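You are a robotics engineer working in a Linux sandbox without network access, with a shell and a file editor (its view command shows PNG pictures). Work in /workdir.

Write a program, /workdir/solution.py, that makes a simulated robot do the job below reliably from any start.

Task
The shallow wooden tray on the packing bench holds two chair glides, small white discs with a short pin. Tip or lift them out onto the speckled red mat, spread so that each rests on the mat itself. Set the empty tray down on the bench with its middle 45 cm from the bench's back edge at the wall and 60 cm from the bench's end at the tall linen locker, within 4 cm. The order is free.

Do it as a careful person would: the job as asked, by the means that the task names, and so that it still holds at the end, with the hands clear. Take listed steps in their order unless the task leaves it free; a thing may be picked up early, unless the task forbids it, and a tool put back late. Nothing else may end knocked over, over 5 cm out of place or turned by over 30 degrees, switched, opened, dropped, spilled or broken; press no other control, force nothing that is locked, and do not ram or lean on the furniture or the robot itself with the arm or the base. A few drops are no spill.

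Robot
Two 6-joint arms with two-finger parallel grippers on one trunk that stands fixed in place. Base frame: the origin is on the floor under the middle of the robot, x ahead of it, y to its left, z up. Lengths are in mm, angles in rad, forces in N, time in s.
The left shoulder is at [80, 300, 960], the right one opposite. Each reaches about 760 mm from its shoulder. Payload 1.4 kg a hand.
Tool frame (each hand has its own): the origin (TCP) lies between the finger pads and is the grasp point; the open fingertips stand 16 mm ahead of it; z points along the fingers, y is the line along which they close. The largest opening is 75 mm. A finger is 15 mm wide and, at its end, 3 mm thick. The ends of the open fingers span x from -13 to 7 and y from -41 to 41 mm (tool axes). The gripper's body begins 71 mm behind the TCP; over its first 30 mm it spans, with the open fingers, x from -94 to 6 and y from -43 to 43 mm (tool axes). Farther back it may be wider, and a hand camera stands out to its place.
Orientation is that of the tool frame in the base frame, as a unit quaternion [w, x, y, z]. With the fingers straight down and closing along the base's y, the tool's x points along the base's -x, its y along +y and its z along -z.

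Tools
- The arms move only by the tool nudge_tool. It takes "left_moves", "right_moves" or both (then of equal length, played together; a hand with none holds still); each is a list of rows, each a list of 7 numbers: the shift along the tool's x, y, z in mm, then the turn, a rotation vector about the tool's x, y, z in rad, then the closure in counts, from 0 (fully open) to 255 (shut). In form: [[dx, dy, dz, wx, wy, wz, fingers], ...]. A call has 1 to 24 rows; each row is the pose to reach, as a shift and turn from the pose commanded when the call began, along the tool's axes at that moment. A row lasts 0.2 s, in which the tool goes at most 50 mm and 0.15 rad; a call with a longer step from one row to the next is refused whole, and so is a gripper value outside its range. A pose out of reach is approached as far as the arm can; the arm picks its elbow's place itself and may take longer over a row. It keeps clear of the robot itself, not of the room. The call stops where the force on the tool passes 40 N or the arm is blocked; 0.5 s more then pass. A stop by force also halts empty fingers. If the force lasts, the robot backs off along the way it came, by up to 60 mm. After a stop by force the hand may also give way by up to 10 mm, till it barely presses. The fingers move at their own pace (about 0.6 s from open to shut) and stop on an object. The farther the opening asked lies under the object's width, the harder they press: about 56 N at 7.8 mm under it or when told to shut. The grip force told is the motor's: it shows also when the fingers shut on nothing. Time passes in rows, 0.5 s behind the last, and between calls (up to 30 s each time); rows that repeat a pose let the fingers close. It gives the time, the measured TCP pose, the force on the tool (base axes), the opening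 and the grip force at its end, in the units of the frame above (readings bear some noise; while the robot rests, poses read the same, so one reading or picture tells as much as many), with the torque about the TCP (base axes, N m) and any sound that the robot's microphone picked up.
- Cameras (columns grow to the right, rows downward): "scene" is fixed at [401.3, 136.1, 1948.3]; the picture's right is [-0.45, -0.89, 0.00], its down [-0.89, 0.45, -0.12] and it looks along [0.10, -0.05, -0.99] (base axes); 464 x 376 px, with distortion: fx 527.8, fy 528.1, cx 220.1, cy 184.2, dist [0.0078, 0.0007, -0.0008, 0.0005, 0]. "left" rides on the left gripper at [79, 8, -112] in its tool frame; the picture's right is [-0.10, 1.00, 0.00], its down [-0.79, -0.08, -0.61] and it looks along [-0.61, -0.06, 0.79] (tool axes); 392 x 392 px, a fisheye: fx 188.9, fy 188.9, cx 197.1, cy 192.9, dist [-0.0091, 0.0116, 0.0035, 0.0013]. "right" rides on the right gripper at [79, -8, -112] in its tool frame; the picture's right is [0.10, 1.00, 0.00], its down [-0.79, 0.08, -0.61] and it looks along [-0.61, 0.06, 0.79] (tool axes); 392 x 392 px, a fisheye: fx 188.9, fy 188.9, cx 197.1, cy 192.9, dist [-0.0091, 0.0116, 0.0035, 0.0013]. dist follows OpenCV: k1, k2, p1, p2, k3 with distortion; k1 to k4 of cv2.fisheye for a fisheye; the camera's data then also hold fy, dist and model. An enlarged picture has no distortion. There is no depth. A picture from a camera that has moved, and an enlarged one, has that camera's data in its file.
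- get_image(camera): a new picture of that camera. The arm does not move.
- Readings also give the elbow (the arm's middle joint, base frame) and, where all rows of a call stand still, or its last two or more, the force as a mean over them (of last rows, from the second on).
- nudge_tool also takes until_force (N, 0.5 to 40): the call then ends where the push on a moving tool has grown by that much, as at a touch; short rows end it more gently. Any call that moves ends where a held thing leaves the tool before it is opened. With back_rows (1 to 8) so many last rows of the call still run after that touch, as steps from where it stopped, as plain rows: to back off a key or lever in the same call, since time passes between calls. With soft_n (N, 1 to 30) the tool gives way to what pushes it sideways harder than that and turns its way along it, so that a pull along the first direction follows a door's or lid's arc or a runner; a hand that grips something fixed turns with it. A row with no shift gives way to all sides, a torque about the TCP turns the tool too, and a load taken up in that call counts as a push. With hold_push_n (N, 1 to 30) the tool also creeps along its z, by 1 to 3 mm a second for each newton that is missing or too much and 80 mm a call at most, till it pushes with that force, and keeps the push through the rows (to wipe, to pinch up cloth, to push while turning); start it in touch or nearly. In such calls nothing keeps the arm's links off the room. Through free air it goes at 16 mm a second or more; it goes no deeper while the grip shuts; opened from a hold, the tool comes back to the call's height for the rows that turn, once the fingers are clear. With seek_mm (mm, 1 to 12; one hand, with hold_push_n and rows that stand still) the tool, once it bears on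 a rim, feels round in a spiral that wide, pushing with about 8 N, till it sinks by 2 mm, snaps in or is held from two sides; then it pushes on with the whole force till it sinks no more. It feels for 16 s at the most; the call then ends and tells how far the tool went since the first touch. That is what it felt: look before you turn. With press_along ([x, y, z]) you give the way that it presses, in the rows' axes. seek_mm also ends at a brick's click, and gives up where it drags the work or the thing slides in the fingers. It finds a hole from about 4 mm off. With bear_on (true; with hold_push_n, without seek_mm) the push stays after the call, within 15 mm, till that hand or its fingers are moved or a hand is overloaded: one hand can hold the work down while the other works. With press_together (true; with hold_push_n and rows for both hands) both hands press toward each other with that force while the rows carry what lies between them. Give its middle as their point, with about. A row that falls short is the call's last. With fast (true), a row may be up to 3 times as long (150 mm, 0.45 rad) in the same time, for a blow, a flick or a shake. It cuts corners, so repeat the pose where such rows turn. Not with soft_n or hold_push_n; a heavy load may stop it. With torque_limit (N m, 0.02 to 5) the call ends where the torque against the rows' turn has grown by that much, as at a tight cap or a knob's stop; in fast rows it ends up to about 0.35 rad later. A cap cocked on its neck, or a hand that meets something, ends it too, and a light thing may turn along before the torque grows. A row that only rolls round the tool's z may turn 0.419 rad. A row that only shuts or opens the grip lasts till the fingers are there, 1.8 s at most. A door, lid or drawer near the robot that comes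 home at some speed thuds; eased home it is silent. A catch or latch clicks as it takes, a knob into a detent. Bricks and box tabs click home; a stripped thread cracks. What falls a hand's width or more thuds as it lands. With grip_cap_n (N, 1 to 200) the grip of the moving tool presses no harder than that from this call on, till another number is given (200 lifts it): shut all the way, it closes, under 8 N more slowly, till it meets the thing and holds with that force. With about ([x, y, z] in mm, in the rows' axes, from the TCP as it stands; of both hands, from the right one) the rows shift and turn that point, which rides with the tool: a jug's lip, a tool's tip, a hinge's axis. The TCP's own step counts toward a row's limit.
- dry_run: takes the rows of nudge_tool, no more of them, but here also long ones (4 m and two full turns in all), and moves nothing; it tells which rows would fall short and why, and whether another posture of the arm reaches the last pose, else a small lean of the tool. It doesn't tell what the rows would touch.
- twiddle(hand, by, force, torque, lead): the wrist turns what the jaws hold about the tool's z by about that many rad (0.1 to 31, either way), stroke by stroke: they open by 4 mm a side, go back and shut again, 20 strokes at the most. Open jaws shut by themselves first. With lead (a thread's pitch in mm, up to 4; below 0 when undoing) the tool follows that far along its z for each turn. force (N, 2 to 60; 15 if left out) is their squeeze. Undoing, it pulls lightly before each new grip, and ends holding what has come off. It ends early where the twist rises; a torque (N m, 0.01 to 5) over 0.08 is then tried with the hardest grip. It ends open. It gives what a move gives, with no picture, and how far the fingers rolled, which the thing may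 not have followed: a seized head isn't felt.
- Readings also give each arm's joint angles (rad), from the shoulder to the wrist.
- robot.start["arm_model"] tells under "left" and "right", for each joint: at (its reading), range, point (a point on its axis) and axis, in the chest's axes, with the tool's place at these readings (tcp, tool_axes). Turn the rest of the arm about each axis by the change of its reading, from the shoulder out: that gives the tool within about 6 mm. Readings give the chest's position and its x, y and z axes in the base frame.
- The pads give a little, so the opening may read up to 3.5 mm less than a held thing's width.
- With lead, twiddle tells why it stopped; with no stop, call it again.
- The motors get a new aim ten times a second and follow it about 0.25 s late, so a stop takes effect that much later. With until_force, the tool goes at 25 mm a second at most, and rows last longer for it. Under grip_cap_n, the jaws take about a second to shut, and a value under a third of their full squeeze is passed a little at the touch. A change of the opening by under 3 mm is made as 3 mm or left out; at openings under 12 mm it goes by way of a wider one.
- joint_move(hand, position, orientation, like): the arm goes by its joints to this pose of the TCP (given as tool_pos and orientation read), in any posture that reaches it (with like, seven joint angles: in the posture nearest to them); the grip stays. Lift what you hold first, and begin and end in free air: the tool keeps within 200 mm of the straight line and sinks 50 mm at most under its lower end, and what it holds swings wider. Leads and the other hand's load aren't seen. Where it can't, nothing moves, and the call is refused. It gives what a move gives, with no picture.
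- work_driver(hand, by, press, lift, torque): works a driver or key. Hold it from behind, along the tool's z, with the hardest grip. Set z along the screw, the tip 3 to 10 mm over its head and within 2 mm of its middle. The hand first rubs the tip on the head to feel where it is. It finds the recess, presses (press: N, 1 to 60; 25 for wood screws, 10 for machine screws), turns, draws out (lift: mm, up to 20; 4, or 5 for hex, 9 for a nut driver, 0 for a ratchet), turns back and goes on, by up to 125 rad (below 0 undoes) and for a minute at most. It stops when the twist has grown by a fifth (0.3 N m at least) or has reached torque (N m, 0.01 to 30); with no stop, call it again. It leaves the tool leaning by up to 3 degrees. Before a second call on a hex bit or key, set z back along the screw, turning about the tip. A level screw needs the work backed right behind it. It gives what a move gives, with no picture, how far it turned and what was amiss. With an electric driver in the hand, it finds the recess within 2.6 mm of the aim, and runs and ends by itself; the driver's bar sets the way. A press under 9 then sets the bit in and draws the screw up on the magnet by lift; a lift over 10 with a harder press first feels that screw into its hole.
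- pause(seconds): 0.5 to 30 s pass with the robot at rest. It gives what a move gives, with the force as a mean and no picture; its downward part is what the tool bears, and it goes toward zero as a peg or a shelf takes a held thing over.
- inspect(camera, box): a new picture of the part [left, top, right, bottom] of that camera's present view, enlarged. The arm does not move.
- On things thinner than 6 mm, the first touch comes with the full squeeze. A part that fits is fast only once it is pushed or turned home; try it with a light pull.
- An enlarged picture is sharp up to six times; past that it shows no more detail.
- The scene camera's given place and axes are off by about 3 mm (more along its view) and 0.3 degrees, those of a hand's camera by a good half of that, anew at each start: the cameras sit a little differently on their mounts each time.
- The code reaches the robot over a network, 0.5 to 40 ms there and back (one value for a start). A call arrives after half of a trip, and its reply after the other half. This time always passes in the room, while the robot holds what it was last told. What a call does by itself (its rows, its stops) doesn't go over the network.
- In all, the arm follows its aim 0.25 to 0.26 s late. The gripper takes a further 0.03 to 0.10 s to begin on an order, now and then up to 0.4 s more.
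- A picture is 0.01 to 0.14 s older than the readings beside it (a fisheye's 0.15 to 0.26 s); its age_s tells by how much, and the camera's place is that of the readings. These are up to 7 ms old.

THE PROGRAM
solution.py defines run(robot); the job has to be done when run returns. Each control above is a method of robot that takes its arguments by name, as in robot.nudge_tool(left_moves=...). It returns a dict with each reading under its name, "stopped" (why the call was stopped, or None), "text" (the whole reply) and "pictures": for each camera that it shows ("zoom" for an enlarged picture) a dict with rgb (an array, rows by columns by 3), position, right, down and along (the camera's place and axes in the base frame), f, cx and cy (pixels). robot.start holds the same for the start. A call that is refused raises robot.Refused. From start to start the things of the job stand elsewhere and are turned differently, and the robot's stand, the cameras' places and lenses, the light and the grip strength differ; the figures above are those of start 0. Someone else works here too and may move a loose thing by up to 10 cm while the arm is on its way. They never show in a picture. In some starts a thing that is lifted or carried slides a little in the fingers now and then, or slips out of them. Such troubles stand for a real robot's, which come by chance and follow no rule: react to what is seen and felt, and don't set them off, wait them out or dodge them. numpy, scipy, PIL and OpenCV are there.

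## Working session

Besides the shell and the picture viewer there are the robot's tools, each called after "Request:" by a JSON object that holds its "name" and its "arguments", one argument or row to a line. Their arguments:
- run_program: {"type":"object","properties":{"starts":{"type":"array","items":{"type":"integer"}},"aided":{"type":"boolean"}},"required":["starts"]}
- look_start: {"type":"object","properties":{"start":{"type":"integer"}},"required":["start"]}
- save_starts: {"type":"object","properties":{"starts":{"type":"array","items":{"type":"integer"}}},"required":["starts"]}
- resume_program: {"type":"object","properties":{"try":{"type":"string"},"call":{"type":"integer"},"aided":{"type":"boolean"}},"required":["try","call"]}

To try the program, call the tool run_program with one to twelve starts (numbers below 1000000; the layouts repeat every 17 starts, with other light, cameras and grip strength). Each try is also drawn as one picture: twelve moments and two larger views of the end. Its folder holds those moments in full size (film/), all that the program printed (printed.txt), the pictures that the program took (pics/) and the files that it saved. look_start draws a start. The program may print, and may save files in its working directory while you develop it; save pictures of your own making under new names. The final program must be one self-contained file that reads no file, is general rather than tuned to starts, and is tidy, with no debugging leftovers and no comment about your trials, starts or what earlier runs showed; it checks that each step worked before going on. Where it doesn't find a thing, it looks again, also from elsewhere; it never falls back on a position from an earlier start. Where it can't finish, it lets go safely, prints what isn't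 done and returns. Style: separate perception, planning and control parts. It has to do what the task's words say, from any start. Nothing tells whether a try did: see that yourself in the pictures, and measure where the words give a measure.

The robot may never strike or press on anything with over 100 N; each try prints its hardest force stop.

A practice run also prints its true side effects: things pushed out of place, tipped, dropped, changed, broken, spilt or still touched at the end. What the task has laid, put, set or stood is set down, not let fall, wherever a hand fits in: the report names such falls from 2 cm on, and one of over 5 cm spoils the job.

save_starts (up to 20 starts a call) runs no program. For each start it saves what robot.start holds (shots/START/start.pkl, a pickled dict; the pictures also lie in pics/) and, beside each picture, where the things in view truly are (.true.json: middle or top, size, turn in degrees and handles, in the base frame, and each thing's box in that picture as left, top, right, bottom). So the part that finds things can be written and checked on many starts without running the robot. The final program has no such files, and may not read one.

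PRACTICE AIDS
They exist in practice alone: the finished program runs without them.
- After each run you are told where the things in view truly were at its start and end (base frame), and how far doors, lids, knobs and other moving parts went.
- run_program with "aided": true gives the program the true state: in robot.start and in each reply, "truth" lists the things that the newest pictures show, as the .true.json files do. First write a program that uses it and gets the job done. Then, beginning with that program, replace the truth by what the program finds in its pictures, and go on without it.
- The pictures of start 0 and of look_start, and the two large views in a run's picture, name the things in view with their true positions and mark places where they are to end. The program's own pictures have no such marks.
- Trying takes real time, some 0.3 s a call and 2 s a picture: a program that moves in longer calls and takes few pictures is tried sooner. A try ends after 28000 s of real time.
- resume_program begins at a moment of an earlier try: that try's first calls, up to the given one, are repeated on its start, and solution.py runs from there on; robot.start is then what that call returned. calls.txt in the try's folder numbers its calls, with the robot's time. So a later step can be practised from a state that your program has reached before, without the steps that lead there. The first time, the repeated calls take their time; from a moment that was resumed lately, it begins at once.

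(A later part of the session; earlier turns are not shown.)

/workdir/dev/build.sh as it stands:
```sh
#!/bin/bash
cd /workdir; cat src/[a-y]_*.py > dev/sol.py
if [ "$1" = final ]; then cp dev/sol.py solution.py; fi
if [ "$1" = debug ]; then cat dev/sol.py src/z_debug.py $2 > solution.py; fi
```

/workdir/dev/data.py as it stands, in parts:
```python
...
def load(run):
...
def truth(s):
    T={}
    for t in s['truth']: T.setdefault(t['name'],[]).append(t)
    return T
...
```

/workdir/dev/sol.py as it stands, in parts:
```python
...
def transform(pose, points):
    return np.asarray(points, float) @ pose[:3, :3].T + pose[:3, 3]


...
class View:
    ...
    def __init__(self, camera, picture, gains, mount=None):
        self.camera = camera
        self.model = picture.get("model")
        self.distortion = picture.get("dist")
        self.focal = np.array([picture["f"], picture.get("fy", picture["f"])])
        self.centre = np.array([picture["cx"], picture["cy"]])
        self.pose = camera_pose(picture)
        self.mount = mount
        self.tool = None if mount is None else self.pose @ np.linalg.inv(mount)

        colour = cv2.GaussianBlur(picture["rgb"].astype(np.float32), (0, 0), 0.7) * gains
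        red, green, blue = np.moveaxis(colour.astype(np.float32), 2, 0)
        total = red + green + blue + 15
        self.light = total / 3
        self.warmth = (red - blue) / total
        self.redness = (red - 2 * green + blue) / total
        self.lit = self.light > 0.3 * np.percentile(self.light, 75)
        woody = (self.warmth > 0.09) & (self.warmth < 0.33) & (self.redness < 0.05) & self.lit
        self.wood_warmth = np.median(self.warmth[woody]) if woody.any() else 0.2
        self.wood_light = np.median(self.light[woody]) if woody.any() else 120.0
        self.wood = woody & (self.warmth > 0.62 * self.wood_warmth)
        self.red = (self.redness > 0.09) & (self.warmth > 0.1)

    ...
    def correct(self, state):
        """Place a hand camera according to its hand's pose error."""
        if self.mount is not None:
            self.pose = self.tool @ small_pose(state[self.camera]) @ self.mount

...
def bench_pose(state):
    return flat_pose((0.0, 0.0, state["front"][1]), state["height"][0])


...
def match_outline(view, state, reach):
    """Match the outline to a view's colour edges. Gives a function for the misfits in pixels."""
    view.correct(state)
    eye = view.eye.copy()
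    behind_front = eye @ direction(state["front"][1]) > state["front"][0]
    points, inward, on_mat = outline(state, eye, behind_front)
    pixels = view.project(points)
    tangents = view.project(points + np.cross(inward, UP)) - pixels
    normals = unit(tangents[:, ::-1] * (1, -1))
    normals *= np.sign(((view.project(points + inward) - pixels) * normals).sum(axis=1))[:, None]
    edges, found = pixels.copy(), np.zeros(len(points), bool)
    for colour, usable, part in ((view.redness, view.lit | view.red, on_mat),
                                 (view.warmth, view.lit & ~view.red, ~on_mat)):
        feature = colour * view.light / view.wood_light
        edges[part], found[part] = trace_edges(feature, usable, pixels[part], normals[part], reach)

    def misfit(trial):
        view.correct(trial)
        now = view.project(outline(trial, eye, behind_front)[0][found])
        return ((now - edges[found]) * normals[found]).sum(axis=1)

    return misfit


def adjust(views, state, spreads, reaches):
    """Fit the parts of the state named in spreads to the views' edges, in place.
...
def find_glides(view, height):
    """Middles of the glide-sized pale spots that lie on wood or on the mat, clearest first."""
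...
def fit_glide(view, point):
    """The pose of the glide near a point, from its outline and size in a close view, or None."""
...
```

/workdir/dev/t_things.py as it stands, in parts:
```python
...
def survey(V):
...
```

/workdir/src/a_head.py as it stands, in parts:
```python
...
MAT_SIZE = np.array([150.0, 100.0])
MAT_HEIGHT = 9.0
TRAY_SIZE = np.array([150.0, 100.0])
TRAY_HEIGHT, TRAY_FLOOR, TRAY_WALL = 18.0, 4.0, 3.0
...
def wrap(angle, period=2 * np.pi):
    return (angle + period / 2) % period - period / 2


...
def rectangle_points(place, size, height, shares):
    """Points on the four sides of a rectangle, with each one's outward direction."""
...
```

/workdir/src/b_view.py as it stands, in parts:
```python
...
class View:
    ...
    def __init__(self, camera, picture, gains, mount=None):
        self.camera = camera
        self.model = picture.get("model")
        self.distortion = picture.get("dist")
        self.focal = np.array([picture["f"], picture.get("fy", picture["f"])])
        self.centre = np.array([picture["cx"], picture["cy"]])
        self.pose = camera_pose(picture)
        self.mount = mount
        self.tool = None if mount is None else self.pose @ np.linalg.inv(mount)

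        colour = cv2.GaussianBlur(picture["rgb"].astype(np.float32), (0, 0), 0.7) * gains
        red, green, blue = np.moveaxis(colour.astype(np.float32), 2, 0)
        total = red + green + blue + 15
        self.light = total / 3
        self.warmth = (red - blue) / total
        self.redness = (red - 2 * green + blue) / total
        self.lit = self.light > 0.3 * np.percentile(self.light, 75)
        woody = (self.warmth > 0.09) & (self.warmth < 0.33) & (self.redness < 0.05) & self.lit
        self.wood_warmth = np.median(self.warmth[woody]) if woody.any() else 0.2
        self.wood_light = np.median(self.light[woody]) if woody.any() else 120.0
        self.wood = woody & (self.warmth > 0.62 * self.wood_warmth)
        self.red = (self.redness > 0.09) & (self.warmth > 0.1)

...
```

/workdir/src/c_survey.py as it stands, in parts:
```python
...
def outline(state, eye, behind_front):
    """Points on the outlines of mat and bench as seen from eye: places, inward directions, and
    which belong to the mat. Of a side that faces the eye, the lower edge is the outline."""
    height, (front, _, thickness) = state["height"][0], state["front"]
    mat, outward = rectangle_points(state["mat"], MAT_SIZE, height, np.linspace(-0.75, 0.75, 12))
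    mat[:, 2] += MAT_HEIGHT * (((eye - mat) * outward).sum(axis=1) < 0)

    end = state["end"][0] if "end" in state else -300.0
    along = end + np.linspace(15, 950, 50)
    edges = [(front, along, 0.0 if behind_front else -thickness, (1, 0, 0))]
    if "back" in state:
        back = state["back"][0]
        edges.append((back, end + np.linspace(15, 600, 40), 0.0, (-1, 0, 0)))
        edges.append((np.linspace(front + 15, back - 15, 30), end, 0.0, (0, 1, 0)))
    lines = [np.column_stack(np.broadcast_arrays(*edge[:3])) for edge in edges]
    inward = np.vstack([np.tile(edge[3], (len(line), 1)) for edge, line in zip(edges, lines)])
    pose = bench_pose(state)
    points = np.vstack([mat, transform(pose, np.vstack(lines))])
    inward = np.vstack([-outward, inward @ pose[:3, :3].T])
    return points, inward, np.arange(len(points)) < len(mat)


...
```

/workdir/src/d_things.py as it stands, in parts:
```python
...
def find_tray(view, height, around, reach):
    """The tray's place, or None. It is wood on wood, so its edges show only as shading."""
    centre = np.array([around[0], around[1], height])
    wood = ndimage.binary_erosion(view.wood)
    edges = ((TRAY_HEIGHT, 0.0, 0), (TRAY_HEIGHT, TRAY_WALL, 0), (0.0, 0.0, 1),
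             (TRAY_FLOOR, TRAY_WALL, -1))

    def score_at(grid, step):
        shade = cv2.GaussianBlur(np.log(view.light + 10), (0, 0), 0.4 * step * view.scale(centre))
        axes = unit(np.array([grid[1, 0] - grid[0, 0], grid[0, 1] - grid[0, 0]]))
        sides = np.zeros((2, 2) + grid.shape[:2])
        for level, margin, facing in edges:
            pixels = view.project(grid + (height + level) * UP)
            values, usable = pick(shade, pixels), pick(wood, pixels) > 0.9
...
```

View /workdir/view/a.png

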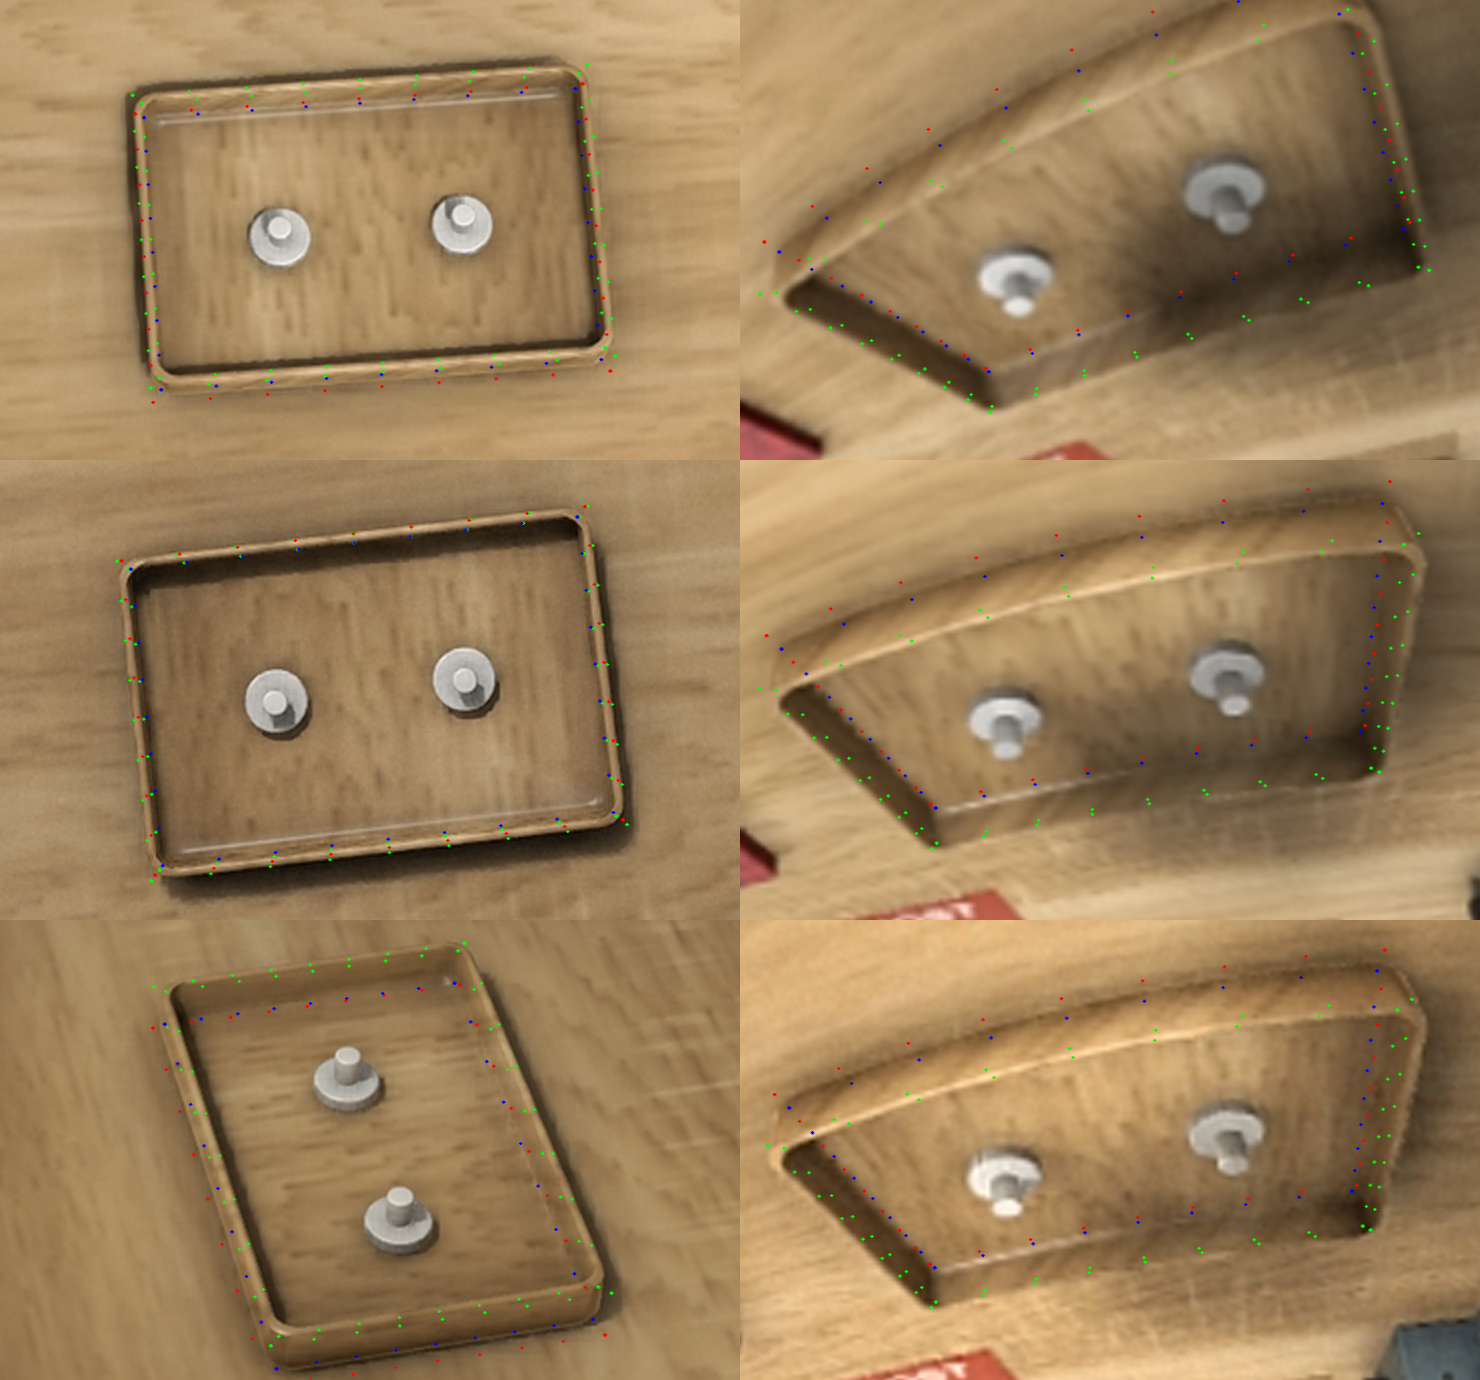

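```bash
cd /workdir && python3 - <<'E'
s=open('src/b_view.py').read()
s=s.replace("""        self.lit =""","""        self.yellow = green - blue
        self.lit =""")
open('src/b_view.py','w').write(s)
s=open('src/c_survey.py').read()
s=s.replace("""    for colour, usable, part in ((view.redness, view.lit | view.red, on_mat),
                                 (view.warmth, view.lit & ~view.red, ~on_mat)):
        feature = colour * view.light / view.wood_light
""","""    for feature, usable, part in ((eval(MATF), eval(MATU), on_mat),
                                 (eval(BF), view.lit & ~view.red, ~on_mat)):
""")
open('src/c_survey.py','w').write(s)
E
dev/build.sh; cd dev; cat > t_bias.py <<'E'
from t_things import *
import sol
D={n:load(f'007_start{n}') for n in (17,19,24,27,28,31)}
for mf,mu,bf in [('view.redness*view.light/view.wood_light','view.lit|view.red','view.warmth*view.light/view.wood_light'),
  ('view.redness','view.light>0','view.warmth*view.light/view.wood_light'),
  ('-view.yellow/view.wood_light/2','view.light>0','view.warmth*view.light/view.wood_light'),
  ('-view.yellow/view.wood_light/2','view.light>0','view.warmth'),
  ('-view.yellow/view.wood_light/2','view.light>0','view.yellow/view.wood_light/1.5'),
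  ('-view.yellow/(view.wood_light+view.light)','view.light>0','view.yellow/(view.wood_light+view.light)*1.5'),
  ]:
    sol.MATF,sol.MATU,sol.BF=mf,mu,bf; R=[]
    for n,(s,v0,V) in D.items():
        T=truth(s); G=[np.array(g['centre']) for g in T['chair glide']]; b=T['packing bench'][0]['top']
        st=survey(V); off=st['mat'][:2]-T['scouring pad'][0]['centre'][:2]
        row=[*(transform(bench_pose(st),[st['back'][0]-450,st['end'][0]+600,0])[:2]-[b[0]-20,b[1]+130]-off),st['left'][5],st['right'][5]]
        for i in (4,5,6,8):
            v=V[i]
            if i>4: adjust([v],st,{'left':[.02]*3+[5]*3},(6,3,2))
            v.correct(st); g=np.array(find_glides(v,860)[:2]); row+=list((g.mean(0)-np.mean(G,0))[:2]-off)
            if i==6:
                z=V[7]; z.correct(st); gg=min(G,key=lambda p:p[1]); gs=min(g,key=lambda p:np.linalg.norm(p-gg)); P=fit_glide(z,gs); dz=P[2,3]-864
        R.append(row+[dz])
    print(mf,bf); print(np.mean(R,0)); print(np.std(R,0))
E
python3 t_bias.py
```

```text
view.redness*view.light/view.wood_light view.warmth*view.light/view.wood_light
[  4.2  -4.5 -14.1  -9.2  -1.6   7.7  -0.9  10.5  -1.8  10.8  -3.   13.7   3.4]
[4.2 4.2 3.  5.1 1.4 2.4 0.7 2.6 2.1 4.2 1.4 3.4 1.5]
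view.redness view.warmth*view.light/view.wood_light
[  5.2  -3.7 -15.4  -9.4  -1.    7.1  -0.    8.4  -2.2   9.   -3.7  11.1   4.1]
[5.7 3.7 3.7 5.2 1.7 2.2 0.9 1.8 2.  1.4 2.4 1.3 1.1]
-view.yellow/view.wood_light/2 view.warmth*view.light/view.wood_light
[  2.6  -1.6 -10.8  -6.1  -1.1   4.6  -1.3   4.1  -3.2   4.5  -4.4   5.6   3.1]
[2.8 2.2 3.  5.  1.  1.9 1.1 0.8 1.4 1.1 2.6 1.2 0.7]
-view.yellow/view.wood_light/2 view.warmth
[  1.4  -5.6 -13.4  -7.8  -1.    5.4  -1.2   4.7  -1.4   4.8  -3.1   5.6   3.9]
[2.  2.5 3.3 4.  1.1 1.8 1.2 0.9 1.7 0.8 1.8 1.2 1.1]
-view.yellow/view.wood_light/2 view.yellow/view.wood_light/1.5
[  3.   -1.6 -11.3  -6.3  -0.8   4.7  -1.    4.3  -3.3   4.7  -4.4   5.8   3.3]
[3.  2.3 3.2 5.  1.  2.  1.1 0.9 1.7 1.5 2.9 1.  1.1]
-view.yellow/(view.wood_light+view.light) view.yellow/(view.wood_light+view.light)*1.5
[  7.5  -4.7 -16.4  -9.4  -0.7   8.1  -2.    8.6  -3.2   8.6  -4.5   9.8   4.6]
[5.4 3.8 2.  4.9 1.2 2.5 2.5 0.6 1.9 1.6 3.3 1.6 1.9]
```

```bash
cd /workdir && python3 - <<'E'
s=open('src/c_survey.py').read()
s=s.replace("""    for feature, usable, part in ((eval(MATF), eval(MATU), on_mat),
                                 (eval(BF), view.lit & ~view.red, ~on_mat)):
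""","""    for feature, usable, part in ((-view.yellow / 2, np.ones_like(view.lit), on_mat),
                                  (view.yellow / 1.5, view.lit & ~view.red, ~on_mat)):
""")
s=s.replace("""    mat, outward = rectangle_points(state["mat"], MAT_SIZE, height, np.linspace(-0.75, 0.75, 12))
    mat[:, 2] += MAT_HEIGHT * (((eye - mat) * outward).sum(axis=1) < 0)
""","""    mat, outward = rectangle_points(state["mat"], MAT_SIZE - 2 * MAT_BEVEL, height + MAT_BEVEL,
                                    np.linspace(-0.75, 0.75, 12))
    mat[:, 2] += (MAT_HEIGHT - 2 * MAT_BEVEL) * (((eye - mat) * outward).sum(axis=1) < 0)
""")
open('src/c_survey.py','w').write(s)
s=open('src/b_view.py').read()
s=s.replace("""        self.yellow = green - blue
""","")
s=s.replace("""        self.wood_light = np.median(self.light[woody]) if woody.any() else 120.0
""","""        self.yellow = (green - blue) / (np.median(self.light[woody]) if woody.any() else 120.0)
""")
open('src/b_view.py','w').write(s)
s=open('src/a_head.py').read()
s=s.replace("MAT_HEIGHT = 9.0","MAT_HEIGHT, MAT_BEVEL = 9.0, 1.0")
open('src/a_head.py','w').write(s)
s=open('dev/t_bias.py').read()
a=s.index('for mf,mu,bf'); b=s.index('    for n,(s,v0')
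s=s[:a]+"for mf in (0,.5,1,1.5):\n    sol.MAT_BEVEL=mf; bf=''; R=[]\n"+s[b:]
open('dev/t_bias.py','w').write(s)
E
dev/build.sh; cd dev; python3 t_bias.py
```

```text
0 
[  3.   -1.6 -11.3  -6.3  -0.8   4.7  -1.    4.3  -3.3   4.7  -4.4   5.8   3.3]
[3.  2.3 3.2 5.  1.  2.  1.1 0.9 1.7 1.5 2.9 1.  1.1]
0.5 
[ 0.7 -0.6 -8.1 -4.3 -1.4  3.1 -2.2  1.8 -4.4  1.2 -4.9  2.6  1.4]
[1.8 1.5 3.1 4.8 0.8 1.9 1.1 1.3 1.4 1.4 2.4 1.  1. ]
1 
[-1.2  0.5 -4.9 -2.2 -1.7  1.5 -2.9 -0.5 -5.1 -1.8 -5.5 -0.5  0.2]
[2.6 0.9 2.8 4.6 0.6 1.9 1.5 1.6 1.4 1.9 2.3 1.4 1. ]
1.5 
[-7.   1.9 -0.9  0.2 -2.1 -0.2 -3.2 -2.9 -5.8 -4.7 -5.6 -3.5 -1.1]
[5.  1.4 3.5 4.3 0.7 2.  1.4 2.1 1.7 2.5 2.1 1.7 1.2]
```

```bash
cd /workdir && sed -i 's/MAT_HEIGHT, MAT_BEVEL = 9.0, 1.0/MAT_HEIGHT, MAT_BEVEL = 9.0, 0.85/; s/^TRAY_HEIGHT, TRAY_FLOOR, TRAY_WALL = .*/TRAY_HEIGHT, TRAY_FLOOR, TRAY_WALL, TRAY_TAPER = 18.0, 4.0, 3.0, 2.5/' src/a_head.py && python3 - <<'E'
s=open('src/d_things.py').read()
s=s.replace("""(0.0, 0.0, 1),
             (TRAY_FLOOR, TRAY_WALL, -1))""","""(0.0, TRAY_TAPER, 1),
             (TRAY_FLOOR, TRAY_WALL + TRAY_TAPER, -1))""")
open('src/d_things.py','w').write(s)
E
dev/build.sh; cd dev; cat > t_tray.py <<'E'
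from t_things import *
for n in (17,19,24,27,28,31):
    s,v0,V=load(f'007_start{n}'); T=truth(s); tt=T['capsule dish'][0]; G=[np.array(g['centre']) for g in T['chair glide']]
    st=survey(V); out=''
    for i in (0,1,3,4,5,8):
        v=V[i]
        if i>4: adjust([v],st,{'left':[.02]*3+[5]*3},(6,3,2))
        v.correct(st); g=np.array(find_glides(v,860)[:2]); c=np.array(tt['centre'][:2])+(g.mean(0)-np.mean(G,0))[:2]
        sc,p=find_tray(v,860,(600,100),200 if i!=1 else 100)
        other=max(find_tray(v,860,c+d,50)[0] for d in ((0,130),(0,-130),(110,0),(100,100),(100,-100)))
        out+=' | %d %.3f %.3f %s %.0f'%(i,sc,other,(p[:2]-c).round(),np.degrees(wrap(p[2]-np.pi/2,np.pi)))
    print(n,out)
E
python3 t_tray.py
```

```text
17  | 0 0.085 0.026 [7. 2.] 0 | 1 0.178 0.093 [4. 2.] 0 | 3 0.075 0.018 [-1. -1.] 1 | 4 0.104 0.023 [-1.  1.] -1 | 5 0.135 0.051 [ 2. -1.] 0 | 8 0.130 0.059 [2. 0.] 0
19  | 0 0.116 0.030 [ 4. -2.] 0 | 1 0.143 0.039 [5. 2.] 0 | 3 0.064 0.018 [-3. -2.] 1 | 4 0.107 0.036 [-3.  2.] -1 | 5 0.121 0.045 [ 2. -1.] 0 | 8 0.133 0.065 [ 2. -0.] 0
24  | 0 0.145 0.049 [9. 3.] 0 | 1 0.179 0.113 [8. 2.] -2 | 3 0.068 0.022 [-2.  0.] 2 | 4 0.101 0.034 [-2. -0.] 0 | 5 0.110 0.051 [2. 0.] 1 | 8 0.125 0.059 [-0.  2.] 0
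27  | 0 0.078 0.026 [-2. -1.] 0 | 1 0.139 0.039 [ 1. -1.] 0 | 3 0.074 0.022 [-2. -1.] 1 | 4 0.084 0.028 [-2. -0.] -1 | 5 0.112 0.040 [ 1. -1.] 0 | 8 0.117 0.058 [ 2. -1.] 0
28  | 0 0.134 0.035 [2. 1.] 0 | 1 0.176 0.107 [2. 3.] -3 | 3 0.052 0.018 [-4. -2.] 1 | 4 0.083 0.030 [-2.  2.] -1 | 5 0.118 0.041 [1. 0.] 0 | 8 0.116 0.048 [-1.  1.] 0
31  | 0 0.103 0.032 [ 5. -1.] 0 | 1 0.121 0.063 [  3. -13.] 0 | 3 0.048 0.017 [-2.  1.] 1 | 4 0.097 0.030 [ 1. -0.] 1 | 5 0.111 0.045 [ 2. -1.] 1 | 8 0.124 0.050 [-3.  1.] 2
```

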